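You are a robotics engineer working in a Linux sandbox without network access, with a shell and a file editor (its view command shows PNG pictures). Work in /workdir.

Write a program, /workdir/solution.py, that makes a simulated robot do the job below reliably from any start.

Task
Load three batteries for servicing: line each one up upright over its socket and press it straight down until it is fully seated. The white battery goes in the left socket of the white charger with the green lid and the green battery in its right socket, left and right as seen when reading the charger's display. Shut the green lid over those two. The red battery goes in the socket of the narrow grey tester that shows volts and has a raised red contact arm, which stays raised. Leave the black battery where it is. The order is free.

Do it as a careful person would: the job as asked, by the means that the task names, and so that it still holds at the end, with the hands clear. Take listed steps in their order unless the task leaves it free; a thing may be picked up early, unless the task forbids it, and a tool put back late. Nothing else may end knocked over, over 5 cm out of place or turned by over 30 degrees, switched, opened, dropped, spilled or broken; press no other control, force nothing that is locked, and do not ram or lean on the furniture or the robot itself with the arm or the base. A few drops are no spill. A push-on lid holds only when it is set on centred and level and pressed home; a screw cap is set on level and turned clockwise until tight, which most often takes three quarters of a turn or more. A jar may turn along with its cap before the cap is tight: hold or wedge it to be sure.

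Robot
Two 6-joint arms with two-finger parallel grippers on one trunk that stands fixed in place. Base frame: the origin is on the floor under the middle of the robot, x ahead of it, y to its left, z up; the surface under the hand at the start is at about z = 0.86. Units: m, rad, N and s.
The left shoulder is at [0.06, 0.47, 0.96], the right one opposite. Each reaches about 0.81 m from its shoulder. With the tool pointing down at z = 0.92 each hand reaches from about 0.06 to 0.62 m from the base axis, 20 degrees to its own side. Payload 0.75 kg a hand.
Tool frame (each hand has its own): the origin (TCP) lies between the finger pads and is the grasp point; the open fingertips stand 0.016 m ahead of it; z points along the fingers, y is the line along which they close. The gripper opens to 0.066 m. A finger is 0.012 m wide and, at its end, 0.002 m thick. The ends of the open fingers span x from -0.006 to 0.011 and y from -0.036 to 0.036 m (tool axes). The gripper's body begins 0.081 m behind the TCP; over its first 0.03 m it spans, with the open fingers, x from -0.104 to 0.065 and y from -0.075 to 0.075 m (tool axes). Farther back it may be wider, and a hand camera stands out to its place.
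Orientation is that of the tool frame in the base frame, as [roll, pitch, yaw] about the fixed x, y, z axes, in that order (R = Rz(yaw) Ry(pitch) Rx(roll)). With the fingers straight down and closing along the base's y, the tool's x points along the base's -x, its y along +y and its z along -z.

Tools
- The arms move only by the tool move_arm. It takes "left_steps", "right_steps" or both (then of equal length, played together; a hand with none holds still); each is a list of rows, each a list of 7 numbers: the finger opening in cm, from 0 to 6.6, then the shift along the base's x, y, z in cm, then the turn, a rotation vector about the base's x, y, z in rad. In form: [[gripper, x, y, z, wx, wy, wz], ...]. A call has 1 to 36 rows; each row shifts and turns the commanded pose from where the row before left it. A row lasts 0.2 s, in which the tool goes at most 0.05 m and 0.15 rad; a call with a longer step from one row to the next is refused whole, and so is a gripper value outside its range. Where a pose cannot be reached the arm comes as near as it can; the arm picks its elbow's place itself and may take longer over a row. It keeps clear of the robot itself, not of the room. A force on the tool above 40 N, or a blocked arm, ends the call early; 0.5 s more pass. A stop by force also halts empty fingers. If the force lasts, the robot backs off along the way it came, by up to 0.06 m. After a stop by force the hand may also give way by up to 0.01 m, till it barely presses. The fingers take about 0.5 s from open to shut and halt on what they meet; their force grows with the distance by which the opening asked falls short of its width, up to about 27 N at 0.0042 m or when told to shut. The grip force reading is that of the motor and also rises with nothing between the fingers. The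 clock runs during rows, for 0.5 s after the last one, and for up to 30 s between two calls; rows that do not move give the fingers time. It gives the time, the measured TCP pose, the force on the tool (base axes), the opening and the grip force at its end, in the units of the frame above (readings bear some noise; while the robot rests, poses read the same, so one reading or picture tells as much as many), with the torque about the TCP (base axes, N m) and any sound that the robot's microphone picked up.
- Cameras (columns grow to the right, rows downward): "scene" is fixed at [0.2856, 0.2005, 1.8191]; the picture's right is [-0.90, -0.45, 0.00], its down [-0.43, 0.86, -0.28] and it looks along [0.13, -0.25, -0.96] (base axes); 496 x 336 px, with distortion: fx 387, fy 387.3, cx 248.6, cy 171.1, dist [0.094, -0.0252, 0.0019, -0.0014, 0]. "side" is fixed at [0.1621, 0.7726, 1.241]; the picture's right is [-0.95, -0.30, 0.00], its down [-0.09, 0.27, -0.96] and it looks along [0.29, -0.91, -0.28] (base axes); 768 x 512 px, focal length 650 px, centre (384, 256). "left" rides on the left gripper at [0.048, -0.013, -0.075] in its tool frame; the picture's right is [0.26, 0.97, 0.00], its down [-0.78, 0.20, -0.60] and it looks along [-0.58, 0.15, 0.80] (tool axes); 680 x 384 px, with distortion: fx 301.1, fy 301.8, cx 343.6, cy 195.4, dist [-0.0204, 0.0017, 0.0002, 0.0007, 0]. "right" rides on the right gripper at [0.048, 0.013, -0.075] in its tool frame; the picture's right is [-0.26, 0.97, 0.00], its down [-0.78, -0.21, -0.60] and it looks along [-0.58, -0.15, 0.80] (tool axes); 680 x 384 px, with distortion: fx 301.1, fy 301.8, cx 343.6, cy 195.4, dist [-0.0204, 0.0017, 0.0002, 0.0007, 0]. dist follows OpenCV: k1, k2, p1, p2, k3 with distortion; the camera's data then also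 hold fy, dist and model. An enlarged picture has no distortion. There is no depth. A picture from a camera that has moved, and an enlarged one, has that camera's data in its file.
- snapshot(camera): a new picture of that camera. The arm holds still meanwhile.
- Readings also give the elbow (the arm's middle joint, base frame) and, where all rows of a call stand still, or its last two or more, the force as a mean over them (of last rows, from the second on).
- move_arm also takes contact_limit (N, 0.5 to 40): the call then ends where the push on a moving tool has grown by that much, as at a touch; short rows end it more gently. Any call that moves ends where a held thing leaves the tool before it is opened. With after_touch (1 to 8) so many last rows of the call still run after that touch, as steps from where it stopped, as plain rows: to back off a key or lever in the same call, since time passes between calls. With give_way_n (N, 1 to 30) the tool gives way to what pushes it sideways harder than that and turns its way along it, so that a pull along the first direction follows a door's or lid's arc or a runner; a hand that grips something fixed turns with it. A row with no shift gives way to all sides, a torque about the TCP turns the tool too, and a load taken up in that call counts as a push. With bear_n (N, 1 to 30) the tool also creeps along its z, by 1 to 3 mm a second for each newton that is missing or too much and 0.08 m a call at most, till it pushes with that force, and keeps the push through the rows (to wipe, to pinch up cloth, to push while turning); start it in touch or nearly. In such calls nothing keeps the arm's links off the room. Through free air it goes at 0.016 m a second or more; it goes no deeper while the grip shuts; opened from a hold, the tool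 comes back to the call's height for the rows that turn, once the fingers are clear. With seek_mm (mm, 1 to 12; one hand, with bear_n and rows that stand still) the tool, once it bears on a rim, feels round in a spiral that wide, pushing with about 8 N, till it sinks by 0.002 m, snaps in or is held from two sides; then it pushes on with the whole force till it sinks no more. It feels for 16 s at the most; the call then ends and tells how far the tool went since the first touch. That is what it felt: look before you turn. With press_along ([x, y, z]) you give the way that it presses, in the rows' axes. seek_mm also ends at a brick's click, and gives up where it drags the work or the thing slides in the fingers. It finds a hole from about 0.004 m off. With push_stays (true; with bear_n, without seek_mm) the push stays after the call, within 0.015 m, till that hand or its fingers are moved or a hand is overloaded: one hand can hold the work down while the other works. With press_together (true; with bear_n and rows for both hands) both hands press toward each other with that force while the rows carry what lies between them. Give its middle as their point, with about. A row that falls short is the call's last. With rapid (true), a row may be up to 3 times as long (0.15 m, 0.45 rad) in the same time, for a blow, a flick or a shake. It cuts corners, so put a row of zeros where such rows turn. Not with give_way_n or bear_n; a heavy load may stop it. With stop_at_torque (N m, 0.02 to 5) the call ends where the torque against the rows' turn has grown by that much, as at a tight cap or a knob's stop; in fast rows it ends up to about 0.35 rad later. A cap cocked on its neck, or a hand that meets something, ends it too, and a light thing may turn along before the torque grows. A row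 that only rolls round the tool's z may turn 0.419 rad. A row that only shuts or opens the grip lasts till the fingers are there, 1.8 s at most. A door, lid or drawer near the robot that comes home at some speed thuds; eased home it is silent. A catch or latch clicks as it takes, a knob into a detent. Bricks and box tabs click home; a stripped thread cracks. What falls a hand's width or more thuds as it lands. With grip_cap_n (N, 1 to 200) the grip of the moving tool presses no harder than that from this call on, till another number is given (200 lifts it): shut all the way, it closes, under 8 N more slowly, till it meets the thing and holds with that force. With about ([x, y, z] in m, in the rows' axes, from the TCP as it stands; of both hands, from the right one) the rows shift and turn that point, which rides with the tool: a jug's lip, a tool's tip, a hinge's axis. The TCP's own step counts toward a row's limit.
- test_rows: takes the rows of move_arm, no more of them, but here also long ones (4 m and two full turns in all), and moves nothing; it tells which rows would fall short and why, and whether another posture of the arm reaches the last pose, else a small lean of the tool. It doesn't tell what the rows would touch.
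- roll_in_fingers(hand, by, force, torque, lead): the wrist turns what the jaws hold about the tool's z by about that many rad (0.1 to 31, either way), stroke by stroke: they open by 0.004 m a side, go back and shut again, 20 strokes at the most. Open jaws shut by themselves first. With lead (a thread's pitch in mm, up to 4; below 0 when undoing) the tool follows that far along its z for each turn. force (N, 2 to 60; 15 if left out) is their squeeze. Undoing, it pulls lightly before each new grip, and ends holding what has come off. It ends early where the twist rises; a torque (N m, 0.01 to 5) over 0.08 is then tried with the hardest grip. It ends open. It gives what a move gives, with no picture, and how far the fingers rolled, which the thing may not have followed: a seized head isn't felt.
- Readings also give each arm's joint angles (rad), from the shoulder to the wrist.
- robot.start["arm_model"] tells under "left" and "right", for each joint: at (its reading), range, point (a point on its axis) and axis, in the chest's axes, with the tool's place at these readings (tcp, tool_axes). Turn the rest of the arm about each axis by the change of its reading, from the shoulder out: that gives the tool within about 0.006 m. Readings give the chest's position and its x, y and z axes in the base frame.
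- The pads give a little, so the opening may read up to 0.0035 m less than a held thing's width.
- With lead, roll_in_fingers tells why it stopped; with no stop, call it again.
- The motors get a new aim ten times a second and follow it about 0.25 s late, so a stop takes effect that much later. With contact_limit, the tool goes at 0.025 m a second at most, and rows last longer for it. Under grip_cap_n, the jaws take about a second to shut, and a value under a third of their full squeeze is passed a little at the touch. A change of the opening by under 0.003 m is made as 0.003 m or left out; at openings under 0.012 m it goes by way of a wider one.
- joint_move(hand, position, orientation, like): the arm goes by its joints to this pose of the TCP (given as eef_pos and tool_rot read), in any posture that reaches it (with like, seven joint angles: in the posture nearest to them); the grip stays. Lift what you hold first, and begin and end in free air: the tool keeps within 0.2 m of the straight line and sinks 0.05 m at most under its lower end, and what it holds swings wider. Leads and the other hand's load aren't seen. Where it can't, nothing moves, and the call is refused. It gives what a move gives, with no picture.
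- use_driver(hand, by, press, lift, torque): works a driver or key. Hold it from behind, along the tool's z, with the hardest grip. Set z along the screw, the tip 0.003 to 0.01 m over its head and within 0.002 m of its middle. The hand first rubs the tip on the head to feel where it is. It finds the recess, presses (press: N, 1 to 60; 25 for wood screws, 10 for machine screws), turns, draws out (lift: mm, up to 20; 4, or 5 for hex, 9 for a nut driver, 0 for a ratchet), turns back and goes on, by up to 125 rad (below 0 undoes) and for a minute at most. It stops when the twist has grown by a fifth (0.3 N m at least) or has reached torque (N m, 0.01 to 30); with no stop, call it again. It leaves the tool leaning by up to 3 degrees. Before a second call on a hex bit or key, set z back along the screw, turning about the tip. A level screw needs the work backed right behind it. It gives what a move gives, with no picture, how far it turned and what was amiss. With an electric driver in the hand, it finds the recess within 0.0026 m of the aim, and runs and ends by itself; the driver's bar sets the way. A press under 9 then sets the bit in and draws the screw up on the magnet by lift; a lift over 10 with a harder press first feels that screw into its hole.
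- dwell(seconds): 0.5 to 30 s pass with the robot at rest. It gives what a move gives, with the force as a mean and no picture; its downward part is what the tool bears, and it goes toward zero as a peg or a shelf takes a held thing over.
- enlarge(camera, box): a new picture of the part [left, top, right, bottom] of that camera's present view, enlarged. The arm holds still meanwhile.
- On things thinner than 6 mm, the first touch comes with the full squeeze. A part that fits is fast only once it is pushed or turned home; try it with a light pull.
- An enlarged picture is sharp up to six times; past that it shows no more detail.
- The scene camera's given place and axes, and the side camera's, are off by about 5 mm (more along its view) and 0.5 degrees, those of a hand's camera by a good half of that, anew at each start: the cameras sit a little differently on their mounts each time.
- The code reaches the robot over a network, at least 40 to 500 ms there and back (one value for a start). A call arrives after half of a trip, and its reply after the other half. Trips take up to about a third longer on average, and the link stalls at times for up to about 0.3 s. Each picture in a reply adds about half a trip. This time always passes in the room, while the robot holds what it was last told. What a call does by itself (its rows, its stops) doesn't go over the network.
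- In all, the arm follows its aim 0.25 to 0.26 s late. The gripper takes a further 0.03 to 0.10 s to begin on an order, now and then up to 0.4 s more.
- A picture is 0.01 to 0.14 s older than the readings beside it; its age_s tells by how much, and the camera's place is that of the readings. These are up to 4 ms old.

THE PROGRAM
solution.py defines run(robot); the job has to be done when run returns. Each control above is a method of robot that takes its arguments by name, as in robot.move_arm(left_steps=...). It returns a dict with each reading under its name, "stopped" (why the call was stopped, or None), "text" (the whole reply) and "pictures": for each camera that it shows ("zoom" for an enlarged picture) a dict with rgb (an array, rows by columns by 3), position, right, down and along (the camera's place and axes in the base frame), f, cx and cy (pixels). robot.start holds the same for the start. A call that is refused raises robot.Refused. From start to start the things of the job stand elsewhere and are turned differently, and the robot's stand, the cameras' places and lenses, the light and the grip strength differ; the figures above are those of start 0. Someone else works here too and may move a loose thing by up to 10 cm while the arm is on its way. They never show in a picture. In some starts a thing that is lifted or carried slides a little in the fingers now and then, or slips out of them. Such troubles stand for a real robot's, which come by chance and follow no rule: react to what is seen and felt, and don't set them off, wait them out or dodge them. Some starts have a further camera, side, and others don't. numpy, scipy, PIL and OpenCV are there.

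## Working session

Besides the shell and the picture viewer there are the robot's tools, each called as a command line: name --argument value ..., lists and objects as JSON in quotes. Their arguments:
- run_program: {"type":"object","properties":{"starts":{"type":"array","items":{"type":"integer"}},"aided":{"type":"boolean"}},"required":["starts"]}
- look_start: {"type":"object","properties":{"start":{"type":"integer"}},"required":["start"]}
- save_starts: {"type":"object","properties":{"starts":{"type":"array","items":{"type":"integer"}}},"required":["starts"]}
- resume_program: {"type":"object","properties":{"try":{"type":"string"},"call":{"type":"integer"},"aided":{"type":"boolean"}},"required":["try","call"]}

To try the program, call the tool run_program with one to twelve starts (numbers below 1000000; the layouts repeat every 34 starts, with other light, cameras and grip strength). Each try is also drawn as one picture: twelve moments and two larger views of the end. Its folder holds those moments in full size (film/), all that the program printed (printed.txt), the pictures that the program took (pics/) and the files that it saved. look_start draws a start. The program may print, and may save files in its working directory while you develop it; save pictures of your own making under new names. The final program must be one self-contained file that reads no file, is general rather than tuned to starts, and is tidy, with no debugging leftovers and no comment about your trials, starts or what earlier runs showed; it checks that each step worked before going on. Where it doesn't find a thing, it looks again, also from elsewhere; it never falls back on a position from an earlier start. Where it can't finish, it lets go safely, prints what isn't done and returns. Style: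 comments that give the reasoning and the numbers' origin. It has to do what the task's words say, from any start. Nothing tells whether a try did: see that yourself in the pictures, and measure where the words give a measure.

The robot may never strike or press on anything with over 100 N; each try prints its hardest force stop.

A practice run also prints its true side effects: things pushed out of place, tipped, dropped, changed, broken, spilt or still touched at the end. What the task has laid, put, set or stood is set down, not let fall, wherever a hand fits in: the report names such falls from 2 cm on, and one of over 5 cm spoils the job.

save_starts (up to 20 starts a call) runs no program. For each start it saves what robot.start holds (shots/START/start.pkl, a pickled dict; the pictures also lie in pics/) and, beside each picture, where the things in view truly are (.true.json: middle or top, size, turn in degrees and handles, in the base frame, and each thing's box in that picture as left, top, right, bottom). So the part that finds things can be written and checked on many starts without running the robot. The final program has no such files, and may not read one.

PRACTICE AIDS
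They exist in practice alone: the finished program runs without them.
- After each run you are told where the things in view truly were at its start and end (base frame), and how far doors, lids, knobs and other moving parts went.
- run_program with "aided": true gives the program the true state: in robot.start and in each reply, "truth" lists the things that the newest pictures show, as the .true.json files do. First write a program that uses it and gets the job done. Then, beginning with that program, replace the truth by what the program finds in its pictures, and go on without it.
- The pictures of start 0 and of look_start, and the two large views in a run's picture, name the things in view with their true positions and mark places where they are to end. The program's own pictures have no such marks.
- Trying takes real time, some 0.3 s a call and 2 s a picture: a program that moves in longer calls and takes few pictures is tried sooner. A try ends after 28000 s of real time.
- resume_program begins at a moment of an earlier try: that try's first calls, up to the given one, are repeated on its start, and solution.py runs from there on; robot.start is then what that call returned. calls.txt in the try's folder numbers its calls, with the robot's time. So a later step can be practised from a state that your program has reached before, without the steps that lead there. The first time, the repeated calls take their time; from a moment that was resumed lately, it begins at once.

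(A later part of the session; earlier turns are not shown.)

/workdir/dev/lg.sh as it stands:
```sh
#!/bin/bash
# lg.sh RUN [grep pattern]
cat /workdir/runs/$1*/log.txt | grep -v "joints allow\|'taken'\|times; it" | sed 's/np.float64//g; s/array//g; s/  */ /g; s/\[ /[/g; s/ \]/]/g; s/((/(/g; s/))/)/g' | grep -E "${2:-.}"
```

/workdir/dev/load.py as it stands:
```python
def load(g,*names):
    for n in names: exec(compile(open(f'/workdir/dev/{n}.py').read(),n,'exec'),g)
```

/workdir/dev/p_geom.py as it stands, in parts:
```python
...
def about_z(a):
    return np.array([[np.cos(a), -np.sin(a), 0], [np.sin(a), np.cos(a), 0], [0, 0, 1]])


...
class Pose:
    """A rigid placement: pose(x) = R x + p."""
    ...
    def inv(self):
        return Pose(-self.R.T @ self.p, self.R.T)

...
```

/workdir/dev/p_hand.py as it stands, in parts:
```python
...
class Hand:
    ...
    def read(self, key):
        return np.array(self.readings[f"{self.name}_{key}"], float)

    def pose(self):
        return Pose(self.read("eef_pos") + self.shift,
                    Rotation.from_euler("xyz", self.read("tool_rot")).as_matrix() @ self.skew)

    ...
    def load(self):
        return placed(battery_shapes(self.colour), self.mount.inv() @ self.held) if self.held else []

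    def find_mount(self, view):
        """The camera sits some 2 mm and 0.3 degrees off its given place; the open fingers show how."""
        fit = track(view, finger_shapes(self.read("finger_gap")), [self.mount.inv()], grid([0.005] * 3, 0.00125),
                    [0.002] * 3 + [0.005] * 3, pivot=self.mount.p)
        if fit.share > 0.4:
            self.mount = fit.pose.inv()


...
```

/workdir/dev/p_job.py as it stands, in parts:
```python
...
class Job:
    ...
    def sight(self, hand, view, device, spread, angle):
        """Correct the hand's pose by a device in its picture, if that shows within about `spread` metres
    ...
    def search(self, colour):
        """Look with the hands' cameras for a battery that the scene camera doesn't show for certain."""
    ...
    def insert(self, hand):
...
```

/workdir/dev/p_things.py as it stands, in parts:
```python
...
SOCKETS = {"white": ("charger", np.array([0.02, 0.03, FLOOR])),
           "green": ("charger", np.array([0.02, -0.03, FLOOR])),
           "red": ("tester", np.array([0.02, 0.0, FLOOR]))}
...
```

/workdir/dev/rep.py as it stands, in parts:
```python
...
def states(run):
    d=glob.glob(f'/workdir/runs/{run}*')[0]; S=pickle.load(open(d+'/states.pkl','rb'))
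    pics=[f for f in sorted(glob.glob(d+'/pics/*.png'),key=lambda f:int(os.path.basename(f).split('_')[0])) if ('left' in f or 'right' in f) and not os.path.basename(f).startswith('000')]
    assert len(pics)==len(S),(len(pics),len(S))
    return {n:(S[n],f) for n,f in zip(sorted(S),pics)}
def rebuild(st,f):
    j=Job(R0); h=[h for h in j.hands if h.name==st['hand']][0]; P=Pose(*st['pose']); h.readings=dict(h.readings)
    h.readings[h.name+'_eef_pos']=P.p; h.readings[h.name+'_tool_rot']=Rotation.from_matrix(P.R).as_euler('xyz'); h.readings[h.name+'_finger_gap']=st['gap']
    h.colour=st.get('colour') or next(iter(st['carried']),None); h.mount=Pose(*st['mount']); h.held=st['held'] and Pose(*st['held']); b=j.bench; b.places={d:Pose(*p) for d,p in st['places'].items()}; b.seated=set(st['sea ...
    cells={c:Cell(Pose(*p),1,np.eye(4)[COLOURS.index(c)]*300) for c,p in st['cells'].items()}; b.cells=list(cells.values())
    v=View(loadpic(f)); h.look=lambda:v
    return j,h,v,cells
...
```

```bash
cd /workdir; cp solution.py dev/good_014.py; for s in 6 5; do echo == $s; cat runs/014_start$s/printed.txt; dev/lg.sh 014_start$s | cut -c1-420; done
```

```text
== 6
[5] survey {'charger': ([554. , -141.6]), (-0.1), 'tester': ([454.1, 28.7]), (0.3)} lid 100 {'white': ([375.9, -85.2]), 0.5, ''), 'green': ([374.9, -210.3]), 0.79, ''), 'red': ([489.8, 235.5]), 0.82, ''), 'black': ([344.2, -161.3]), 0.61, '')} 4
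[5] plan white right lean 30 heading 41
[8] mount right 0.75/147 d=[0.5 -2.6 5.8] r=[-0.1 0. 0.2]
[8] sight right charger 0.94/290 d=[3.1 8.7 1.7] r=[1.5 0.5 -1.1]
[11] battery white 0.75/60 [0.7 -0. 0.7] pad-axis [-53.1 -44.4 89.7]
[14] battery white 0.66/86 [0.1 0.5 0.2] pad-axis [-17. -15.6 62.2]
[16] battery white 0.68/115 [-0.8 -0. 0.2] pad-axis [-1.8 0.2 42.3]
[21] load white 0.72/115 d=[-0.7 -0.2 -0.2] r=[0.6 0.6 -0.4] est mid-sock [-197.2 28.8 55.6] lean [-0.2 1.1] err [-0.2 0.8 -0.4] tilt 1
[24] sight right charger 0.93/228 d=[-0.5 -0.9 -1.4] r=[-0. 0.5 -0.7]
[24] load white 0.75/114 d=[-0. -0.1 0.2] r=[0.1 0.1 -0.1] est mid-sock [-60.4 -5.9 65.1] lean [0.1 0.1] err [0.6 0.1 0.1] tilt 0
[26] sight right charger 0.90/209 d=[0.1 -0.4 0.] r=[0.1 0. 0.2]
[26] load white 0.76/115 d=[0.3 0.2 -0.3] r=[-0.2 0.1 0.1] est mid-sock [-25.2 -2.7 58.] lean [0.4 -0.5] err [-0.2 0.3 -0.] tilt 0
[29] sight right charger 0.86/218 d=[0.1 0.1 -0.2] r=[-0.1 0.1 0.]
[29] load white 0.67/115 d=[-0. 0.1 -0.2] r=[-0.1 -0.2 0.] est mid-sock [0.4 1.3 53.3] lean [-0.1 -0.2] err [0.4 0.3 0.3] tilt 0
[45] lowered to -0.1 (1.0,0.8,25.5|6) (0.9,0.5,22.6|5) (0.9,-0.9,21.2|4) (-0.7,-0.1,17.2|5) (-0.7,0.0,15.8|5) (0.1,-1.6,11.5|5) (-0.7,-1.0,11.0|1) (-0.6,-0.7,9.1|-0) (0.6,1.1,6.2|1) (0.8,1.7,3.4|5) (0.1,-0.7,1.3|1) (0.1,-0.5,0.2|4) (1.4,1.3,-0.0|10) (1.5,1.4,-0.1|11) (-0.5,0.4,0.1|-1)
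[46] load white 0.77/74 d=[-0. 0.3 -0.2] r=[-0.2 -0.1 0.1] est mid-sock [-0.7 0.5 25.2] lean [0.1 -0.1] err [-0.7 0.5 0.2] tilt 0
[47] LID 100.5 [-39.1 64.8 -20.5]
[55] survey {'charger': ([553.9, -141.6]), (0.1), 'tester': ([454. , 28.8]), (0.2)} lid 100 {'green': ([374.9, -210.2]), 0.82, ''), 'red': ([489.8, 235.5]), 0.85, ''), 'black': ([344.2, -161.3]), 0.67, '')} 3
[55] plan green right lean 20 heading 50
[58] battery green 0.92/56 [3.3 2.9 1.8] pad-axis [-42.3 -51.4 89.2]
[61] battery green 0.94/77 [-0.2 -0.3 -0.8] pad-axis [-15.2 -18.2 60.6]
[63] battery green 0.93/100 [-0.3 -0.1 -0.6] pad-axis [-1.5 -1.2 41.2]
[69] load green 0.89/98 d=[-0.4 0.1 0.5] r=[0.4 0.4 -0.1] est mid-sock [-197.5 -38.2 52.8] lean [-0.3 0.8] err [0.5 0.8 -1.2] tilt 1
[72] sight right charger 0.89/220 d=[-2.9 -1.8 0.2] r=[-0.1 -0.1 0.2]
[72] load green 0.92/98 d=[0. 0. 0.] r=[-0.1 0.1 0.] est mid-sock [-64.1 -0.4 65.6] lean [0.1 0.1] err [-0.1 -0.4 0.6] tilt 1
[74] sight right charger 0.84/242 d=[0.5 -0.1 0.2] r=[0.1 0.3 -0.]
[74] load green 0.87/98 d=[0. 0. 0.2] r=[-0.1 0.3 0.] est mid-sock [-24.1 0.6 57.7] lean [0.5 -0.2] err [-0.1 0.6 0.7] tilt 1
[81] sight right charger 0.78/238 d=[-0. -0.5 -0.1] r=[-0. -0.1 -0.1]
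[81] load green 0.84/99 d=[-0.1 0. 0.3] r=[-0.1 0.1 0.1] est mid-sock [0.1 0.2 51.] lean [0.3 0.1] err [0.1 0.2 0.] tilt 0
[102] lowered to 0.5 (1.5,-0.4,26.5|2) (0.3,-0.5,25.6|2) (-0.0,-0.6,24.1|4) (-0.8,-0.3,23.8|-2) (-0.7,-0.3,24.1|2) (0.2,1.1,24.5|3) (-0.7,0.6,23.8|-4) (-1.4,-0.2,24.1|-5) (-0.0,-1.4,24.1|-4) (1.0,0.1,24.3|2) (0.2,0.9,22.3|-1) (0.3,0.9,21.1|7) (-0.3,0.0,17.7|6) (-0.1,-0.4,14.5|7) (0.2,-0.4,11.3|5) (1.2,-0.8,8.3|5) (0.4,-0.9,3.8|6) (-0.8,1.2,2.4|2) (-0.5,1.2,0.5|7) (1.3,1.5,0.5|13) (1.2,1.4,0.6|2)
[103] load green 0.80/69 d=[0.1 -0. -0.2] r=[0. 0.3 -0.] est mid-sock [1.3 1.5 25.8] lean [-0.2 -0.1] err [0.3 -0.5 0.8] tilt 1
[104] LID 100.8 [-37. 4.2 -20.7]
[112] survey {'charger': ([553.9, -141.6]), (0.1), 'tester': ([454.1, 28.8]), (0.2)} lid 100 {'red': ([489.8, 235.5]), 0.86, ''), 'black': ([344.2, -161.3]), 0.66, '')} 2
[112] plan red left lean 25 heading 41
[114] mount left 0.87/142 d=[-0.2 -1.7 1.7] r=[0. -0. -0.1]
[114] sight left tester 0.78/240 d=[4.5 10. -0.8] r=[0.6 0.8 1.1]
[117] battery red 0.82/53 [-0.6 3.8 0.2] pad-axis [-52.1 -42.9 91.7]
[119] battery red 0.83/74 [0.2 0.2 -0.8] pad-axis [-18.6 -16.3 60.3]
[121] battery red 0.83/97 [0.3 -0.1 -0.1] pad-axis [0.1 -1.3 41.2]
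[125] load red 0.80/96 d=[0. -0.1 0.6] r=[-0.5 -0. 0.2] est mid-sock [17.6 206.3 53.2] lean [0.4 -0.4] err [0.6 1.3 -0.8] tilt 1
[129] sight left tester 0.85/192 d=[1.6 -1.5 -1.6] r=[0.2 -0.5 0.4]
[129] load red 0.87/96 d=[-0.1 -0.1 0.1] r=[0.1 -0.1 -0.1] est mid-sock [-56.5 14.5 64.3] lean [0.1 0.3] err [-0.5 -0.5 -0.7] tilt 1
[131] sight left tester 0.91/190 d=[0.6 0. 0.3] r=[-0.1 0.1 -0.1]
[131] load red 0.83/96 d=[0.1 -0.1 0.1] r=[0.2 0.4 -0.1] est mid-sock [-24.6 4.9 58.8] lean [0.2 0.3] err [-0.6 -0.1 -0.2] tilt 1
[133] sight left tester 0.90/165 d=[-0.1 -0.2 0.3] r=[-0.1 0.1 -0.]
[133] load red 0.79/96 d=[0.1 -0. -0.1] r=[-0. 0.1 0.] est mid-sock [0.6 0.3 55.1] lean [0.1 0.3] err [-0.4 0.3 -0.9] tilt 1
[149] lowered to -0.7 (1.3,1.3,26.3|-5) (0.8,-0.9,24.4|5) (-0.6,-0.3,18.2|5) (-0.6,-1.4,15.9|5) (-1.7,-0.4,8.9|4) (0.4,-0.6,6.7|4) (1.5,0.8,4.9|4) (0.6,1.2,0.6|1) (0.4,0.9,0.4|4) (-0.1,0.3,0.1|3) (0.0,-0.2,-0.2|3) (-0.2,-0.7,-0.6|8) (0.1,-1.1,-0.7|2) (0.3,-1.2,-0.7|2) (0.9,-1.3,-0.7|15) (-2.0,2.1,-0.0|-4)
[150] load red 0.74/65 d=[-0.2 0.2 -0.1] r=[-0.3 -0.3 0.1] est mid-sock [-2.2 2.4 25.1] lean [0.2 -0.9] err [-1.2 0.4 -0.9] tilt 2
[158] survey {'charger': ([553.9, -141.6]), (0.1), 'tester': ([453.4, 30.]), (0.7)} lid 100 {'black': ([344.2, -161.3]), 0.68, '')} 1
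[160] sight right charger 0.70/210 d=[3.8 0.2 1.] r=[0.3 -0.4 -0.8]
[162] sight right charger 0.67/231 d=[-2. -1.1 0.6] r=[-0. -0.3 -0.1]
[172] LID 99.2 [-19.8 11.9 34.5]
[173] LID 96.5 [-22.8 11.4 38.7]
[174] LID 85.7 [-30.9 12.3 37.7]
[175] LID 80.9 [-34. 11.5 35.7]
[176] LID 74.2 [-39.9 10. 36.5]
[177] LID 49.9 [-45.7 9.6 36.6]
[178] LID 47.6 [-48.5 5.7 37.]
[179] LID 44.3 [-53.2 2.6 36.4]
[180] LID 40.1 [-57.4 1.1 32.4]
[181] LID 37.0 [-60.4 -1.2 29.4]
[182] LID 34.6 [-61.2 -6.9 25.5]
[183] LID 31.3 [-64.6 -10.2 23.]
[185] LID 29.7 [-64.6 -10.7 19.8]
[186] LID 28.2 [-65.8 -10.5 18.5]
[187] LID 28.9 [-65. -9.7 19.1]
[188] LID 27.7 [-65.1 -9.7 16.4]
[189] LID 21.6 [-67. -9.7 9.1]
[190] LID 17.4 [-67.2 -8.9 3.9]
[191] LID 12.8 [-68.2 -9.1 -1.5]
[192] LID 6.3 [-66.7 -9.1 -8.3]
[193] LID 3.5 [-66.3 -9.3 -11.3]
[194] LID 1.6 [-69.7 -12. -17.7]
[195] LID 0.4 [-71.4 -15.2 -21.3]
[197] LID 5.2 [-70. -16.7 -14.9]
[198] LID 10.6 [-69.7 -15.6 -7.6]
[199] LID 2.3 [-74.1 -16.8 -9.2]
[200] LID 0.4 [-80.6 -20.8 -12.1]
[200] !! move_arm None {'heard': 'thud'}
[209] survey {'charger': ([555.4, -144.6]), (2.0), 'tester': ([453.3, 30.]), (0.9)} lid 0 {'black': ([344.2, -161.3]), 0.69, '')} 1
[209] end
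== 5
[6] survey {'charger': ([547., 5.]), (-0.1), 'tester': ([447.3, 175.]), (-0.1)} lid 100 {'white': ([454. , 28.4]), 0.74, ''), 'green': ([374.9, -47.6]), 0.84, ''), 'red': ([497.6, 258.9]), 0.78, ''), 'black': ([337.1, -14.7]), 0.69, '')} 4
[6] plan white left lean 40 heading -18
[8] mount left 0.77/147 d=[-3.4 -1.9 5.3] r=[0.2 -0.1 -0.]
[8] sight left charger 0.94/281 d=[-5.8 0.3 2.2] r=[-0.8 -0.9 -1.6]
[11] battery white 0.75/61 [-4.5 0.9 -0.7] pad-axis [-70.5 22.8 85.2]
[14] battery white 0.75/88 [0.1 0.8 1.5] pad-axis [-22.5 7.1 63.]
[16] battery white 0.69/120 [1.1 -0.1 0.3] pad-axis [1.5 -0.3 43.3]
[20] load white 0.75/124 d=[-0.1 -0.2 -0.5] r=[-0. -0.2 0.] est mid-sock [-112.1 -7.4 56.6] lean [-0.4 0.2] err [-1.1 0.6 0.6] tilt 1
[23] sight left charger 0.93/140 d=[2.2 -0.5 -0.1] r=[-0.3 1.3 -0.]
[23] load white 0.75/124 d=[0.1 -0.2 -0.3] r=[0.1 -0.1 -0.1] est mid-sock [-57.3 9.9 67.3] lean [0.8 0.7] err [-0.3 -0.1 0.3] tilt 1
[25] sight left charger 0.90/113 d=[0.4 0.3 0.2] r=[-0.1 -0.1 -0.1]
[25] load white 0.75/124 d=[0.1 -0. -0.1] r=[0.1 0.1 -0.] est mid-sock [-23.8 6.7 56.3] lean [0.3 -0.2] err [0.2 -0.3 0.3] tilt 1
[27] sight left charger 0.74/146 d=[0.5 0.3 -0.] r=[-0. -0.2 -0.]
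[27] load white 0.71/124 d=[0. 0.1 0.] r=[-0.1 0.1 0.1] est mid-sock [0.7 -0.8 55.7] lean [-0.1 -0.] err [0.7 0.2 0.7] tilt 1
[38] LID 100.5 [-532.9 -200.8 167.5]
[40] lowered to 0.1 (1.1,-0.9,28.2|5) (-0.3,0.7,18.4|3) (-0.6,0.4,10.3|4) (0.2,-0.2,6.3|2) (0.5,0.1,0.4|4) (0.9,0.2,0.3|4) (0.4,0.9,0.4|-1) (-1.0,1.6,2.5|-3) (0.6,-0.5,3.8|4) (0.2,0.0,0.4|-1) (0.0,-0.2,0.4|-2) (1.0,-0.9,0.1|10) (0.5,-0.4,0.7|-2)
[41] load white 0.79/79 d=[0.3 0.4 -0.3] r=[-0.5 0.7 0.4] est mid-sock [0.5 -0.3 25.7] lean [0.4 -0.6] err [1.5 -0.3 0.7] tilt 1
[50] survey {'charger': ([547. , 4.9]), (-0.0), 'tester': ([447.4, 175.1]), (-0.2)} lid 100 {'green': ([374.9, -47.6]), 0.87, ''), 'red': ([497.6, 259.]), 0.82, ''), 'black': ([337.1, -14.6]), 0.69, '')} 3
[50] plan green right lean 45 heading 143
[52] mount right 0.78/145 d=[1.5 2.6 4.2] r=[-0.1 -0. 0.2]
[52] sight right charger 0.90/272 d=[-4.4 1.4 0.1] r=[3.2 3. -2.7]
[56] battery green 0.49/58 [1.9 17.2 14.2] pad-axis [58.9 -24.6 99.5]
[62] battery green 0.72/80 [1.2 -2.8 -2.1] pad-axis [21.8 -16.6 62.6]
[67] battery green 0.73/107 [1.1 -3.4 -0.5] pad-axis [-0.3 -3.6 39.7]
[72] load green 0.61/97 d=[-1.3 1.3 1.3] r=[0.1 -0.4 -0.1] est mid-sock [-195.2 -20.9 42.2] lean [1.1 0.2] err [-0.2 3.1 -0.8] tilt 3
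[76] sight right charger 0.79/164 d=[-3.1 -16.5 -14.4] r=[-0.8 0.9 -2.8]
[76] load green 0.72/97 d=[0.1 0.1 0.3] r=[-0.2 0.2 0.2] est mid-sock [-62.3 -28.1 55.7] lean [0.6 0.4] err [-4.3 0.9 1.7] tilt 6
[83] sight right charger 0.79/178 d=[1.9 -0.1 1.] r=[0.5 0.2 0.4]
[83] load green 0.68/99 d=[0.3 0. -0.] r=[-0.2 0.5 0.2] est mid-sock [-22.8 -4.5 59.7] lean [0.8 -0.7] err [-2.8 0.5 0.7] tilt 6
[86] sight right charger 0.71/181 d=[0.3 0.3 -0.3] r=[0. -0. 0.1]
[86] load green 0.67/99 d=[-0.1 -0.1 0.2] r=[0. 0.2 -0.] est mid-sock [0.2 -1.1 55.5] lean [0.1 0.1] err [-2.8 -0.1 0.5] tilt 5
[100] LID 100.8 [-42.1 3. -7.]
[106] LID 101.1 [-42.3 4.9 -17.2]
[108] lowered to 1.0 (-1.6,-0.5,21.5|2) (0.6,0.1,20.3|3) (0.3,-0.7,18.0|3) (-0.5,-0.1,17.0|-0) (-1.1,0.2,16.9|-0) (-0.0,0.4,18.0|4) (0.4,-0.4,14.9|-2) (0.3,-0.5,13.7|1) (0.4,-0.4,11.5|3) (0.1,1.2,10.2|6) (-0.1,-0.1,5.0|6) (-0.6,-0.6,2.2|6) (-0.6,-0.4,1.4|5) (-0.0,0.5,1.3|4) (0.5,1.4,1.2|7) (0.9,1.8,1.0|11) (0.7,1.8,1.0|3)
[109] load green 0.61/68 d=[-1.1 -0.7 -0.2] r=[0.3 0. -0.3] est mid-sock [1.5 1.6 27.] lean [-0.2 0.4] err [-1.5 0.6 1.] tilt 8
[119] survey {'charger': ([547.1, 4.9]), (0.0), 'tester': ([447.3, 175.]), (-0.1)} lid 100 {'red': ([497.6, 258.9]), 0.83, ''), 'black': ([337.1, -14.6]), 0.72, '')} 2
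[119] plan red left lean 15 heading -36
[122] battery red 0.88/53 [5.9 1.9 0.5] pad-axis [-49.8 42.9 90.6]
[124] battery red 0.84/78 [-0.7 -0.6 -1.3] pad-axis [-20.6 16.3 59.2]
[126] battery red 0.78/102 [-0.5 -0.1 -1.] pad-axis [0.4 0.7 41.5]
[130] load red 0.81/95 d=[-1.2 -0.9 -0.3] r=[0.1 -0. -0.] est mid-sock [31.8 82.3 52.8] lean [0.5 -0.2] err [-0.2 0.3 0.8] tilt 1
[134] sight left tester 0.86/151 d=[-3.7 -1.6 0.1] r=[-0. -1.1 -0.]
[134] load red 0.87/96 d=[-0.1 0.1 0.4] r=[-0.1 0.1 0.] est mid-sock [-62.9 15.9 69.8] lean [-1.3 0.1] err [-0.9 -0.1 0.8] tilt 0
[137] sight left tester 0.89/151 d=[0.2 0.5 0.1] r=[-0. -0. -0.]
[137] load red 0.85/94 d=[0.1 -0.1 0.2] r=[0.1 0.4 -0.] est mid-sock [-23. 8.2 61.1] lean [0. 0.3] err [-1. 0.2 1.1] tilt 1
[140] sight left tester 0.91/173 d=[0.4 0.3 0.3] r=[-0. -0. -0.2]
[140] load red 0.86/95 d=[0. 0.2 0.2] r=[-0.2 0.2 0.] est mid-sock [0.2 -0.4 55.] lean [0.3 -0.4] err [-0.8 -0.4 1.] tilt 1
[155] lowered to 0.5 (2.2,-0.5,27.9|4) (-0.3,1.4,21.3|4) (0.9,0.0,18.9|4) (0.0,0.0,17.1|4) (-0.3,0.3,14.3|4) (-1.4,0.7,13.4|-2) (-0.4,-0.2,11.7|1) (0.9,-1.1,9.2|4) (0.0,-0.8,6.4|6) (0.8,-0.4,4.8|5) (0.2,0.3,1.9|4) (1.2,-0.3,0.6|12) (1.6,-0.4,0.5|9) (1.5,-0.4,0.5|10) (-1.5,1.1,0.4|3)
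[156] load red 0.80/64 d=[-0.3 0. -0.2] r=[-0. -0.3 0.] est mid-sock [-1.6 1.2 25.7] lean [0.2 -0.1] err [-0.6 0.2 0.7] tilt 0
[164] survey {'charger': ([547.1, 4.9]), (0.1), 'tester': ([447.6, 175.]), (-0.1)} lid 100 {'black': ([337.1, -14.6]), 0.73, '')} 1
[166] sight right charger 0.71/201 d=[3.5 1.8 4.6] r=[1.5 -0.5 -0.2]
[168] sight right charger 0.61/219 d=[-1.5 -0.8 0.5] r=[0. -0.2 -0.]
[178] LID 100.6 [-15.2 11.6 36.5]
[180] LID 92.1 [-22.8 10.6 38.7]
[181] LID 79.7 [-29.5 12.3 36.7]
[182] LID 53.9 [-36.6 13. 35.3]
[183] LID 51.7 [-40.1 10.5 36.]
[184] LID 50.0 [-43.2 6.5 37.]
[185] LID 45.5 [-48.6 4.9 36.2]
[186] LID 42.3 [-54.4 4.9 36.1]
[187] LID 37.9 [-58.7 1.5 34.4]
[188] LID 35.8 [-59.7 -0.7 31.]
[189] LID 32.2 [-62.6 -5.9 27.3]
[190] LID 26.6 [-66.5 -9.6 20.5]
[191] LID 26.1 [-65.2 -9.6 21.]
[192] LID 23.3 [-65.9 -10.1 17.9]
[193] LID 22.1 [-64.4 -10.9 17.9]
[194] LID 22.4 [-66.3 -11.2 16.7]
[196] LID 18.4 [-62.5 -11. 15.]
[197] LID 15.6 [-64.9 -9.6 11.2]
[198] LID 11.2 [-68.8 -9.5 4.]
[199] LID 6.2 [-68.6 -9.7 -1.9]
[200] LID 2.5 [-66.2 -8.9 -4.5]
[201] LID 0.3 [-65.6 -7.7 -8.]
[201] !! move_arm None {'heard': 'thud'}
[205] LID 1.3 [-64.1 -12. -15.]
[206] LID 0.4 [-68.1 -14.8 -25.2]
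[207] LID 4.6 [-69.1 -14.3 -15.6]
[208] LID 0.4 [-74.2 -16.6 -9.9]
[217] survey {'charger': ([548.7, 3.7]), (0.7), 'tester': ([447.6, 175.]), (-0.2)} lid 0 {'black': ([337.1, -14.6]), 0.72, '')} 1
[217] end
```

View /workdir/runs/014_start6/film.png

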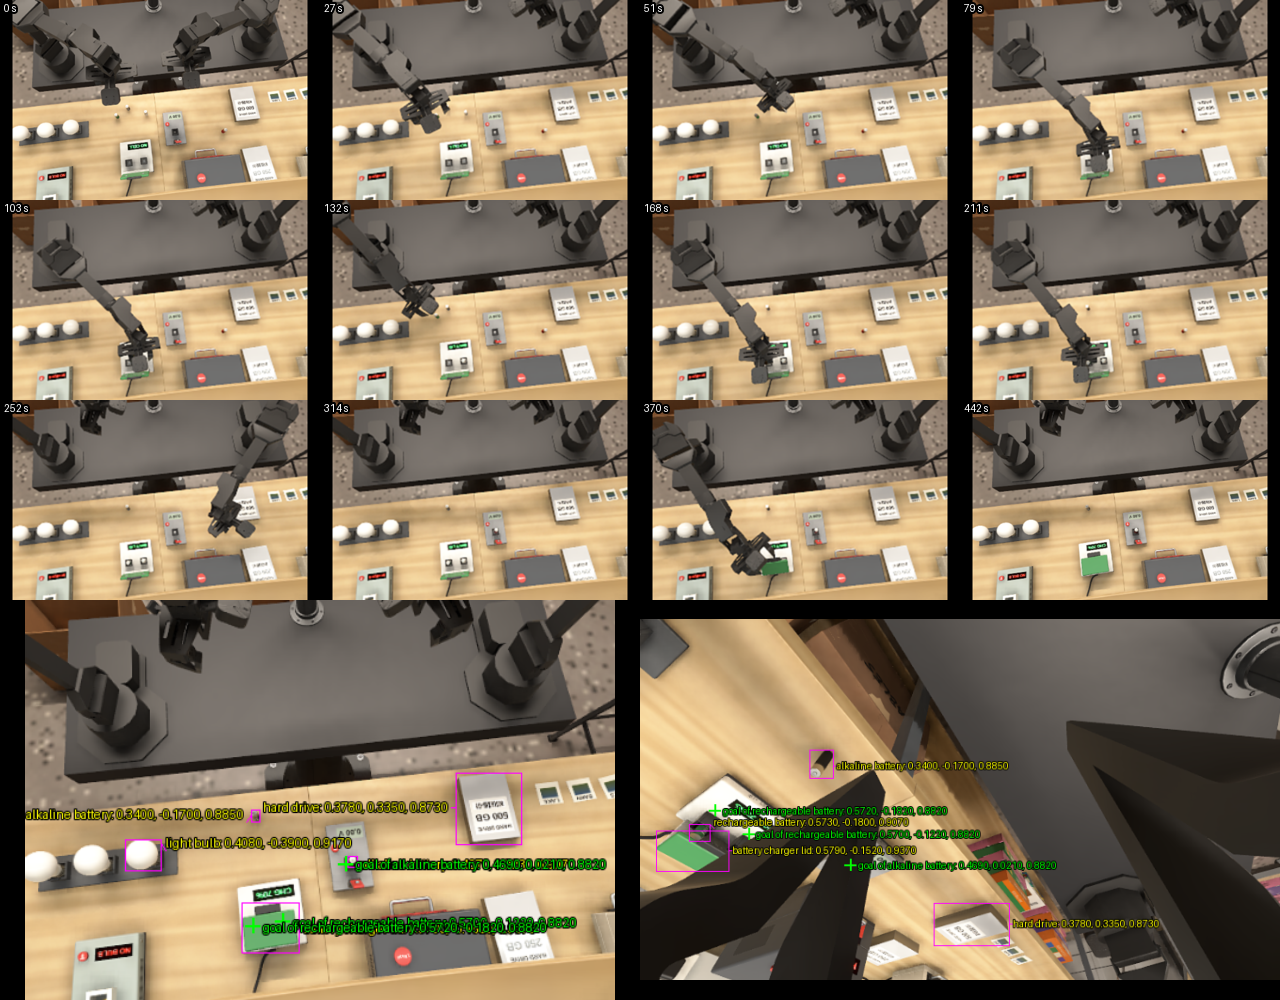

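```bash
cd /workdir; cat dev/rep.py; cat dev/kin.py; python3 - <<'E'
import pickle,numpy as np
C=pickle.load(open('runs/014_start6/calls.pkl','rb'))
k,a,r=C[150]; print(k,a.keys(),r.keys()); print([t for t in (r['truth']['things'] if isinstance(r['truth'],dict) else r['truth'])][:3])
E
```

```text
import sys,time; sys.path.insert(0,'/workdir/dev')
from load import load; load(globals(),'p_head','p_geom','p_shapes','p_view','p_things','p_hand','p_find','p_bench','p_plan','p_job','tools')
class R0: start=pickle.load(open('/workdir/shots/0/start.pkl','rb'))
def states(run):
    d=glob.glob(f'/workdir/runs/{run}*')[0]; S=pickle.load(open(d+'/states.pkl','rb'))
    pics=[f for f in sorted(glob.glob(d+'/pics/*.png'),key=lambda f:int(os.path.basename(f).split('_')[0])) if ('left' in f or 'right' in f) and not os.path.basename(f).startswith('000')]
    assert len(pics)==len(S),(len(pics),len(S))
    return {n:(S[n],f) for n,f in zip(sorted(S),pics)}
def rebuild(st,f):
    j=Job(R0); h=[h for h in j.hands if h.name==st['hand']][0]; P=Pose(*st['pose']); h.readings=dict(h.readings)
    h.readings[h.name+'_eef_pos']=P.p; h.readings[h.name+'_tool_rot']=Rotation.from_matrix(P.R).as_euler('xyz'); h.readings[h.name+'_finger_gap']=st['gap']
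    h.colour=st.get('colour') or next(iter(st['carried']),None); h.mount=Pose(*st['mount']); h.held=st['held'] and Pose(*st['held']); b=j.bench; b.places={d:Pose(*p) for d,p in st['places'].items()}; b.seated=set(st['seated']); b.carried=set(st['carried']); b.lid=st.get('lid',LID_OPEN)
    cells={c:Cell(Pose(*p),1,np.eye(4)[COLOURS.index(c)]*300) for c,p in st['cells'].items()}; b.cells=list(cells.values())
    v=View(loadpic(f)); h.look=lambda:v
    return j,h,v,cells
LAST=[]
_t=track
def track(view,shapes,guesses,shifts,sigma,others=(),*a,**k):
    f=_t(view,shapes,guesses,shifts,sigma,others,*a,**k); LAST.append((f,placed(shapes,f.pose),others)); return f
def crop(v,im,shapes,up,half=(110,90)):
    c=np.mean([v.pixels(s.middle()) for s in shapes],0); c=np.clip(c,half,v.size-half).astype(int)
    return im[(c[1]-half[1])*up:(c[1]+half[1])*up,(c[0]-half[0])*up:(c[0]+half[0])*up]
import numpy as np
from scipy.spatial.transform import Rotation as Rot
L1,L2,L3,KN=np.hypot(.3,.06),.3,.2,np.arctan2(.06,.3)
SH={'left':np.array([.06,.47,.96]),'right':np.array([.06,-.47,.96])}
def Rz(a): c,s=np.cos(a),np.sin(a); return np.array([[c,-s,0],[s,c,0],[0,0,1]])
def Ry(a): c,s=np.cos(a),np.sin(a); return np.array([[c,0,s],[0,1,0],[-s,0,c]])
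# own convention: q=[waist heading, upper arm from vertical, elbow bend, roll, pitch, roll]
def fk(h,q,full=False):
    R1=Rz(q[0]); R2=R1@Ry(q[1]); e=SH[h]+L1*R2[:,2]; R3=R2@Ry(q[2]); w=e+L2*R3[:,2]
    R4=R3@Rz(q[3]); R5=R4@Ry(q[4]); R=R5@Rz(q[5]); p=w+L3*R[:,2]
    if not full: return p,R
    ax=[R1[:,2],R1[:,1],R1[:,1],R3[:,2],R4[:,1],R[:,2]]; pt=[SH[h],SH[h],e,w,w,w]
    J=np.array([np.r_[np.cross(a,p-o),a] for a,o in zip(ax,pt)]).T
    return p,R,J
def ik(h,p,R):
    w=p-L3*R[:,2]-SH[h]; r=np.hypot(w[0],w[1]); d=np.linalg.norm(w)
    c=(d*d-L1*L1-L2*L2)/(2*L1*L2)
    if abs(c)>1: return None
    q3=np.arccos(c); q1=np.arctan2(w[1],w[0]); q2=np.arctan2(r,w[2])-np.arctan2(L2*np.sin(q3),L1+L2*c)
    M=(Rz(q1)@Ry(q2+q3)).T@R
    return np.array([q1,q2,q3,np.arctan2(M[1,2],M[0,2]),np.arccos(np.clip(M[2,2],-1,1)),np.arctan2(M[2,1],-M[2,0])])
move_arm dict_keys(['left_steps']) dict_keys(['stopped', 'time_s', 'left_eef_pos', 'left_tool_rot', 'left_contact_force', 'left_mean force', 'left_torque', 'left_finger_gap', 'left_gripper_force', 'left_joint angles', 'left_elbow', 'right_eef_pos', 'right_tool_rot', 'right_contact_force', 'right_mean force', 'right_torque', 'right_finger_gap', 'right_gripper_force', 'right_joint angles', 'right_elbow', "left joints allow a turn about the tool's z of", 'chest position', 'chest axes', 'truth'])
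[{'name': 'rechargeable battery', 'centre': [0.569, -0.12, 0.907], 'size': [0.014, 0.013, 0.05], 'yaw': 3.0, 'tilt': 0, 'foot_top_z': [0.882, 0.932]}, {'name': 'battery charger first well', 'top': [0.57, -0.12, 0.882], 'size': [0.018, 0.018], 'yaw': -90.0}, {'name': 'rechargeable battery', 'centre': [0.57, -0.178, 0.907], 'size': [0.014, 0.013, 0.05], 'yaw': -120.0, 'tilt': 0, 'foot_top_z': [0.882, 0.932]}]
```

```bash
cd /workdir; cat > dev/tl.py <<'E'
# timeline of changes in the truth: tl.py RUN [name regex]
import pickle,sys,glob,re,numpy as np
C=pickle.load(open(glob.glob('/workdir/runs/'+sys.argv[1]+'*')[0]+'/calls.pkl','rb')); pat=sys.argv[2] if len(sys.argv)>2 else '.'
last={}
for n,(k,a,r) in enumerate(C,1):
    T=r.get('truth') or []; T=T['things'] if isinstance(T,dict) else T
    for t in T:
        if not re.search(pat,t['name']): continue
        v=(t.get('centre') or t.get('top'),t.get('yaw'),t.get('now'))
        if t['name'] in last and last[t['name']]!=v:
            h='left' if 'left_steps' in a else 'right'
            print(n,k,t['name'],v,h,r.get(h+'_eef_pos'),r.get(h+'_contact_force'))
        last[t['name']]=v
E
python3 dev/tl.py 014_start6 'first well|contact lid'; echo; python3 dev/tl.py 014_start8 'first well'; echo;  python3 dev/tl.py 014_start4 'first well'
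```

```text
142 move_arm battery tester contact lid ([0.518, 0.02, 0.97], None, 100.2) left [0.4659, 0.0185, 0.9339] [2.2, -2.2, 3.6]
147 move_arm battery tester contact lid ([0.518, 0.02, 0.97], None, 100.3) left [0.4658, 0.0164, 0.9328] [-10.8, 14.2, 1.8]
148 move_arm battery tester contact lid ([0.518, 0.02, 0.97], None, 100.4) left [0.4664, 0.0163, 0.9328] [8.2, -12.4, 15.2]
149 move_arm battery tester contact lid ([0.52, 0.022, 0.97], None, 104.7) left [0.4635, 0.0197, 0.9335] [-12.3, 17.3, -3.9]
150 snapshot battery tester contact lid ([0.52, 0.022, 0.97], None, 105.0) right None None
190 move_arm battery charger first well ([0.571, -0.12, 0.883], -90.0, None) right [0.5584, -0.1906, 0.9531] [1.5, 1.5, 6.2]
192 move_arm battery charger first well ([0.572, -0.12, 0.884], -90.0, None) right [0.5586, -0.1909, 0.9409] [-2.0, 0.0, 6.2]
193 move_arm battery charger first well ([0.572, -0.12, 0.885], -90.0, None) right [0.559, -0.191, 0.9379] [1.2, 3.0, 6.1]
194 move_arm battery charger first well ([0.571, -0.122, 0.883], -88.0, None) right [0.5559, -0.1937, 0.9315] [5.3, 5.6, 1.8]
195 move_arm battery charger first well ([0.57, -0.122, 0.882], -88.0, None) right [0.5542, -0.1969, 0.9278] [11.7, 7.8, -0.4]

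182 move_arm battery charger first well ([0.571, -0.07, 0.883], -90.0, None) right [0.5622, -0.1433, 0.9625] [-2.9, 1.0, 6.9]
185 move_arm battery charger first well ([0.572, -0.07, 0.885], -90.0, None) right [0.5618, -0.1436, 0.9433] [-10.6, -5.1, 2.6]
186 move_arm battery charger first well ([0.571, -0.071, 0.882], -89.0, None) right [0.5569, -0.1462, 0.9327] [10.1, 8.7, 0.6]
187 move_arm battery charger first well ([0.571, -0.072, 0.882], -88.0, None) right [0.5569, -0.1473, 0.9334] [14.4, 12.4, -1.8]
188 move_arm battery charger first well ([0.57, -0.072, 0.882], -88.0, None) right [0.557, -0.1499, 0.9413] [2.5, 5.1, -7.7]

205 move_arm battery charger first well ([0.571, -0.12, 0.883], -90.0, None) right [0.5608, -0.19, 0.9572] [-10.0, -2.7, 2.8]
206 move_arm battery charger first well ([0.571, -0.12, 0.884], -90.0, None) right [0.5614, -0.1899, 0.9533] [-1.2, -0.3, 4.8]
208 move_arm battery charger first well ([0.572, -0.12, 0.885], -90.0, None) right [0.5597, -0.19, 0.9393] [-3.4, 0.9, 5.6]
209 move_arm battery charger first well ([0.572, -0.12, 0.886], -90.0, None) right [0.5609, -0.19, 0.9342] [-3.2, 0.7, 3.5]
210 move_arm battery charger first well ([0.571, -0.121, 0.883], -89.0, None) right [0.5559, -0.1933, 0.9239] [8.0, 6.6, 2.1]
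212 move_arm battery charger first well ([0.57, -0.121, 0.882], -89.0, None) right [0.556, -0.1968, 0.9297] [2.7, 4.0, -8.4]
```

```bash
cd /workdir; cat > dev/j1.py <<'E'
exec(open('/workdir/dev/rep.py').read())
import re
out=[]
for d in sorted(glob.glob('/workdir/runs/014_*')+glob.glob('/workdir/runs/013_*')):
    run=os.path.basename(d)
    try: S=states(run); C=pickle.load(open(d+'/calls.pkl','rb'))
    except Exception as e: print(run,e); continue
    for line in open(d+'/log.txt'):
        m=re.match(r'\[(\d+)\] sight (left|right) (charger|tester) ([\d.]+)/(\d+)',line)
        if not m: continue
        n=int(m[1]); st,f=S[n]; j,h,v,cells=rebuild(st,f)
        first=not any(o['run']==run and o['hand']==m[2] for o in out)
        if first: h.find_mount(v)
        try: j.sight(h,v,m[3],*((0.008,0.05) if first else (0.005,0.02)))
        except Setback: continue
        # true device
        r=next(C[i][2] for i in range(n-1,-1,-1) if m[2]+'_joint angles' in C[i][2])
        T=st['truth']; w=[t for t in T if t['name']==('battery charger first well' if m[3]=='charger' else 'battery tester well')]
        if not w: continue
        R=about_z(np.radians(w[0]['yaw']+90)); true=Pose(np.array(w[0]['top'])-R@SOCKETS['white' if m[3]=='charger' else 'red'][1],R)
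        P=true@j.bench.places[m[3]].inv()@h.pose()
        out.append(dict(run=run,hand=m[2],n=n,dev=m[3],held=h.held is not None,p=P.p,R=P.R,rp=np.array(r[m[2]+'_eef_pos']),rR=Rotation.from_euler('xyz',r[m[2]+'_tool_rot']).as_matrix(),q=np.array(r[m[2]+'_joint angles'])))
pickle.dump(out,open('/tmp/sights.pkl','wb')); print(len(out))
E
time python3 dev/j1.py; python3 - <<'E'
import pickle,numpy as np,sys
sys.path.insert(0,'/workdir/dev'); from kin import *
np.set_printoptions(precision=1,suppress=True,linewidth=200)
for o in pickle.load(open('/tmp/sights.pkl','rb')):
    if o['run'][:3]!='014' : continue
    qa=ik(o['hand'],o['rp'],o['rR']); qb=ik(o['hand'],o['p'],o['R'])
    if o['run'] in('014_start5','014_start6','014_start3'): print(o['run'],o['hand'],o['n'],np.degrees(qa),'dq',np.degrees(qb-qa),'dp',(o['p']-o['rp'])*1000,'dr',np.degrees(Rot.from_matrix(o['R']@o['rR'].T).as_rotvec()))
E
```

```text
013_start0 [Errno 2] No such file or directory: '/workdir/runs/013_start0/calls.pkl'
013_start11 [Errno 2] No such file or directory: '/workdir/runs/013_start11/calls.pkl'
013_start28 [Errno 2] No such file or directory: '/workdir/runs/013_start28/calls.pkl'
013_start30 [Errno 2] No such file or directory: '/workdir/runs/013_start30/calls.pkl'
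013_start5 [Errno 2] No such file or directory: '/workdir/runs/013_start5/calls.pkl'
013_start7 [Errno 2] No such file or directory: '/workdir/runs/013_start7/calls.pkl'
78
014_start3 right 9 [46.9 30.9 51.3 -6.  83.8 21.5] dq [ 1.5  0.6 -0.5 -3.9 -0.  -2.2] dp [2.2 2.2 0.2] dr [-3.2 -3.1  3.2]
014_start3 right 24 [ 53.8  49.   51.  -40.1  53.8  72.1] dq [ 1.3  0.7 -1.2 -3.   0.7 -3. ] dp [-2.5  8.5  5.6] dr [-4.  -2.7  3.5]
014_start3 right 28 [ 51.5  58.2  34.6 -36.7  61.8  66.8] dq [ 1.3  0.4 -0.5 -3.2  0.1 -3. ] dp [-2.7  7.2  5.6] dr [-3.9 -2.6  3.5]
014_start3 right 30 [ 49.8  63.7  25.7 -35.4  63.3  62.7] dq [ 1.1  0.3 -0.7 -2.8  0.  -3.3] dp [-2.5  6.8  6. ] dr [-3.9 -2.4  3.5]
014_start3 right 74 [ 46.5  40.5  60.5 -24.2  54.   55.2] dq [ 1.5  0.5 -0.6 -3.7  0.4 -2.4] dp [-1.2  6.2  2.8] dr [-4.  -2.7  3.9]
014_start3 right 77 [ 43.6  47.   50.4 -21.   55.8  50. ] dq [ 1.3  0.7 -1.3 -3.3  0.9 -2.6] dp [-0.8  6.   3.5] dr [-4.  -2.4  3.6]
014_start3 right 79 [ 42.2  52.2  42.3 -19.8  57.7  47.3] dq [ 1.4  0.5 -0.6 -3.7  0.2 -2.3] dp [-1.   5.8  3. ] dr [-4.1 -2.7  3.5]
014_start3 left 105 [-51.7   9.5  81.    6.5  76.3 -26.4] dq [ 0.7 -0.5  0.5 -1.8 -0.2 -1.5] dp [-2.2  1.   0.1] dr [-1.7  1.5  2.2]
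014_start3 left 121 [-49.4  32.9  67.3  12.   71.  -48.3] dq [ 0.7 -0.4  0.4 -1.8 -0.1 -1.6] dp [-1.3  1.5  0.5] dr [-1.7  1.2  2.5]
014_start3 left 123 [-46.3  38.3  60.4  11.8  70.9 -45. ] dq [ 0.7 -0.5  0.4 -1.9  0.  -1.6] dp [-1.2  2.   1. ] dr [-1.7  1.3  2.6]
014_start3 left 125 [-44.5  41.7  55.7  11.6  71.5 -42.3] dq [ 0.7 -0.4  0.3 -1.9  0.  -1.6] dp [-0.9  1.8  0.9] dr [-1.8  1.3  2.5]
014_start3 right 153 [ 31.1  36.1  65.5  15.5  37.8 -15.3] dq [ 1.6  0.2 -0.1 -4.4 -0.5 -1.3] dp [-3.2  6.3 -2.5] dr [-4.2 -3.2  3.3]
014_start3 right 155 [ 31.5  43.6  56.3  14.8  35.9 -13.4] dq [ 1.4 -0.1  0.6 -4.1 -1.2 -2.3] dp [-3.8  6.2 -2.6] dr [-4.3 -3.9  3.5]
014_start5 left 8 [-50.4  41.3  34.1   6.2  90.4 -22.6] dq [-0.5 -0.7  1.  -0.1 -1.6  0.8] dp [-2.9 -5.   2.2] dr [-0.8 -0.9 -1.5]
014_start5 left 23 [-50.7  47.8  49.6  30.4  55.3 -53.6] dq [-0.2 -0.6  0.5 -0.8 -0.6  1.4] dp [-3.9 -3.6  3.2] dr [-0.2  0.1 -1.5]
014_start5 left 25 [-48.6  54.8  39.3  29.2  57.4 -49. ] dq [-0.2 -0.9  1.  -0.8 -1.   1.4] dp [-3.5 -3.2  3.4] dr [-0.3  0.  -1.6]
014_start5 left 27 [-47.3  62.   26.1  27.1  61.9 -44.9] dq [-0.2 -1.5  2.5 -0.3 -2.   0.7] dp [-3.1 -2.8  3.2] dr [-0.3 -0.4 -1.7]
014_start5 right 52 [ 54.4  29.3  56.  -11.4  75.   28.2] dq [-1.5 -1.1  1.3  3.7 -0.8  1.7] dp [-1.4 -3.5  0.1] dr [ 3.2  3.  -2.7]
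014_start5 right 76 [ 53.3  43.3  61.9 -44.5  48.2  62.1] dq [-1.2 -1.   1.   3.5 -0.1  2.5] dp [-0.2 -9.  -2.7] dr [ 3.8  2.9 -3.7]
014_start5 right 83 [ 51.   50.8  48.2 -38.9  48.7  51.9] dq [-1.6 -0.9  0.7  4.7 -0.1  1.4] dp [ 2.  -9.2 -1.6] dr [ 4.2  3.6 -3.2]
014_start5 right 86 [ 49.7  55.6  40.5 -38.   50.5  48.7] dq [-1.5 -1.   1.   4.2 -0.3  1.9] dp [ 2.2 -8.8 -2. ] dr [ 4.2  3.3 -3. ]
014_start5 left 134 [-42.2  21.3  83.7   9.   61.8 -31. ] dq [-0.4 -0.9  1.1 -0.1 -1.8  0.7] dp [-2.3 -3.6  1.8] dr [-1.  -1.  -1.4]
014_start5 left 137 [-39.2  28.6  74.7   7.3  63.6 -27.1] dq [-0.3 -1.   1.4 -0.4 -1.9  1. ] dp [-2.1 -2.9  2. ] dr [-1.  -1.  -1.4]
014_start5 left 140 [-38.4  33.7  67.9   7.4  65.7 -26.4] dq [-0.1 -1.1  1.5 -0.5 -2.1  1.4] dp [-1.6 -2.6  2.2] dr [-1.1 -1.  -1.6]
014_start5 right 166 [41.3 40.3 59.8 -8.4 33.6  5. ] dq [-1.6  0.2 -1.3  5.1  1.8  1.1] dp [ 5.2 -7.   2.6] dr [ 4.   4.2 -3.4]
014_start5 right 168 [41.1 49.9 46.7 -8.2 37.2  3.5] dq [-1.3 -1.2  1.8  3.5 -1.1  2.2] dp [ 2.3 -8.4  2.6] dr [ 4.3  2.7 -3.1]
014_start6 right 8 [39.5 22.3 63.9 -5.1 79.3 19.8] dq [-0.5 -0.5  0.3  1.3 -0.4  0.7] dp [-0.8  0.1  1.7] dr [ 1.5  0.5 -1. ]
014_start6 right 24 [ 44.3  38.1  62.9 -23.6  57.   47.9] dq [-0.3 -0.6  0.5  1.3 -0.5  1. ] dp [-1.5 -0.2  1.5] dr [ 1.8  0.5 -1.2]
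014_start6 right 26 [ 41.5  44.2  53.9 -21.   58.1  42.5] dq [-0.4 -0.7  0.8  1.5 -0.7  0.8] dp [-1.3 -0.5  1.5] dr [ 1.9  0.6 -1. ]
014_start6 right 29 [ 40.2  49.8  45.2 -20.3  60.7  40. ] dq [-0.4 -0.6  0.6  1.6 -0.5  0.8] dp [-1.2 -0.4  1.3] dr [ 1.9  0.7 -1. ]
014_start6 right 72 [ 37.8  35.8  63.6 -14.7  64.8  40.8] dq [-0.3 -0.5  0.3  1.3 -0.3  0.9] dp [-1.3  0.4  1.7] dr [ 1.6  0.4 -1.3]
014_start6 right 74 [ 35.2  42.9  53.4 -13.7  66.9  37.3] dq [-0.5 -0.2 -0.3  1.7  0.4  0.7] dp [-0.7  0.2  2.1] dr [ 1.7  0.9 -1.4]
014_start6 right 81 [ 33.8  47.9  46.  -13.4  69.   35.3] dq [-0.4 -0.5  0.3  1.4 -0.2  1. ] dp [-0.9 -0.3  1.8] dr [ 1.7  0.5 -1.4]
014_start6 left 114 [-57.2  22.9  63.1   7.2  81.3 -28. ] dq [ 0.3  0.5 -0.7 -0.2  1.2 -0.5] dp [ 0.7  1.7 -0.8] dr [0.6 0.8 0.9]
014_start6 left 129 [-56.6  38.9  59.5  16.7  61.7 -43.8] dq [ 0.3  0.3 -0.1  0.1  0.7 -0.9] dp [ 1.9  3.8 -3. ] dr [0.5 0.5 1.3]
014_start6 left 131 [-54.4  44.9  50.6  16.   63.9 -40.7] dq [ 0.4  0.4 -0.4 -0.2  0.8 -0.6] dp [ 2.5  3.7 -2.7] dr [0.4 0.7 1.2]
014_start6 left 133 [-52.6  49.6  43.2  15.2  65.8 -37.9] dq [ 0.5  0.6 -0.9 -0.4  1.2 -0.4] dp [ 2.6  3.5 -2.4] dr [0.3 0.9 1.2]
014_start6 right 160 [ 22.2  28.9  75.1  19.   39.1 -32.4] dq [-0.4  0.6 -1.4  0.6  1.3  1.9] dp [ 3.1 -0.1  2.6] dr [ 1.4  1.4 -1.5]
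014_start6 right 162 [ 23.2  36.   67.5  18.5  39.1 -31.6] dq [-0.3 -0.4  0.1  0.6 -0.1  1.5] dp [ 0.4 -1.4  3.3] dr [ 1.4  0.6 -1.6]
real	3m17.286s
user	3m34.170s
sys	0m21.017s
```

```bash
cd /workdir; cat > dev/j2.py <<'E'
import pickle,numpy as np,sys,collections
sys.path.insert(0,'/workdir/dev'); from kin import *
np.set_printoptions(precision=1,suppress=True,linewidth=200)
G=collections.defaultdict(list)
for o in pickle.load(open('/tmp/sights.pkl','rb')): G[o['run'],o['hand']].append(o)
rv=lambda R:Rot.from_matrix(R).as_rotvec()
E=collections.defaultdict(list)
for (run,h),L in G.items():
    f=L[0]; J=lambda o:fk(h,ik(h,o['rp'],o['rR']),True)[2]
    d=np.linalg.solve(J(f),np.r_[0,0,0,rv(f['R']@f['rR'].T)]); s=f['p']-f['rp']
    print(run,h,'offsets',np.degrees(d),'true dp',s*1000)
    for o in L[1:]:
        e=J(o)@d
        for m,(p,R) in dict(tool=(o['rp']+s,o['rR']@f['rR'].T@f['R']),base=(o['rp']+s,f['R']@f['rR'].T@o['rR']),joint=(o['rp']+s+e[:3],Rot.from_rotvec(e[3:]).as_matrix()@o['rR'])).items():
            E[m].append([np.linalg.norm(o['p']-p)*1000,np.degrees(np.linalg.norm(rv(o['R']@R.T)))])
for m in E: print(m,np.sqrt(np.mean(np.square(E[m]),0)),np.max(E[m],0))
E
python3 dev/j2.py
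```

```text
014_start28 right offsets [ 0.2  0.8 -1.3 -0.6  1.4  2.4] true dp [ 2.1 -2.9  0. ]
014_start28 left offsets [-0.6  0.2 -0.2  1.5  0.4 -2.5] true dp [1.9 0.6 1.8]
014_start3 right offsets [ 1.6 -0.1  0.5 -4.  -0.3 -2.2] true dp [2.2 2.2 0.2]
014_start3 left offsets [ 0.9 -0.1  0.  -1.9 -0.2 -1.3] true dp [-2.2  1.   0.1]
014_start4 right offsets [-0.6 -1.3  2.   1.4 -2.5 -2.2] true dp [-2.1  0.8  0.8]
014_start4 left offsets [-1.2  1.5 -2.3  2.7  3.  -0.3] true dp [4.3 4.2 1.1]
014_start5 left offsets [ 0.1 -1.6  2.9 -0.3 -2.6  1.3] true dp [-2.9 -5.   2.2]
014_start5 right offsets [-1.4 -0.2 -0.   3.7 -0.3  1.8] true dp [-1.4 -3.5  0.1]
014_start6 right offsets [-0.6 -0.4  0.5  1.3 -0.7  0.6] true dp [-0.8  0.1  1.7]
014_start6 left offsets [ 0.1  0.8 -1.2 -0.2  1.5 -0.7] true dp [ 0.7  1.7 -0.8]
014_start8 right offsets [ 0.6  1.1 -1.7 -1.5  2.1  0.9] true dp [ 1.7 -3.3 -0.4]
014_start8 left offsets [-0.7 -0.9  1.5  1.6 -1.8  1.9] true dp [-1.3 -5.6  2.3]
tool [4.1 1.6] [9.5 3.4]
base [4.1 1. ] [9.5 3. ]
joint [2.5 0.6] [5.5 1.5]
```

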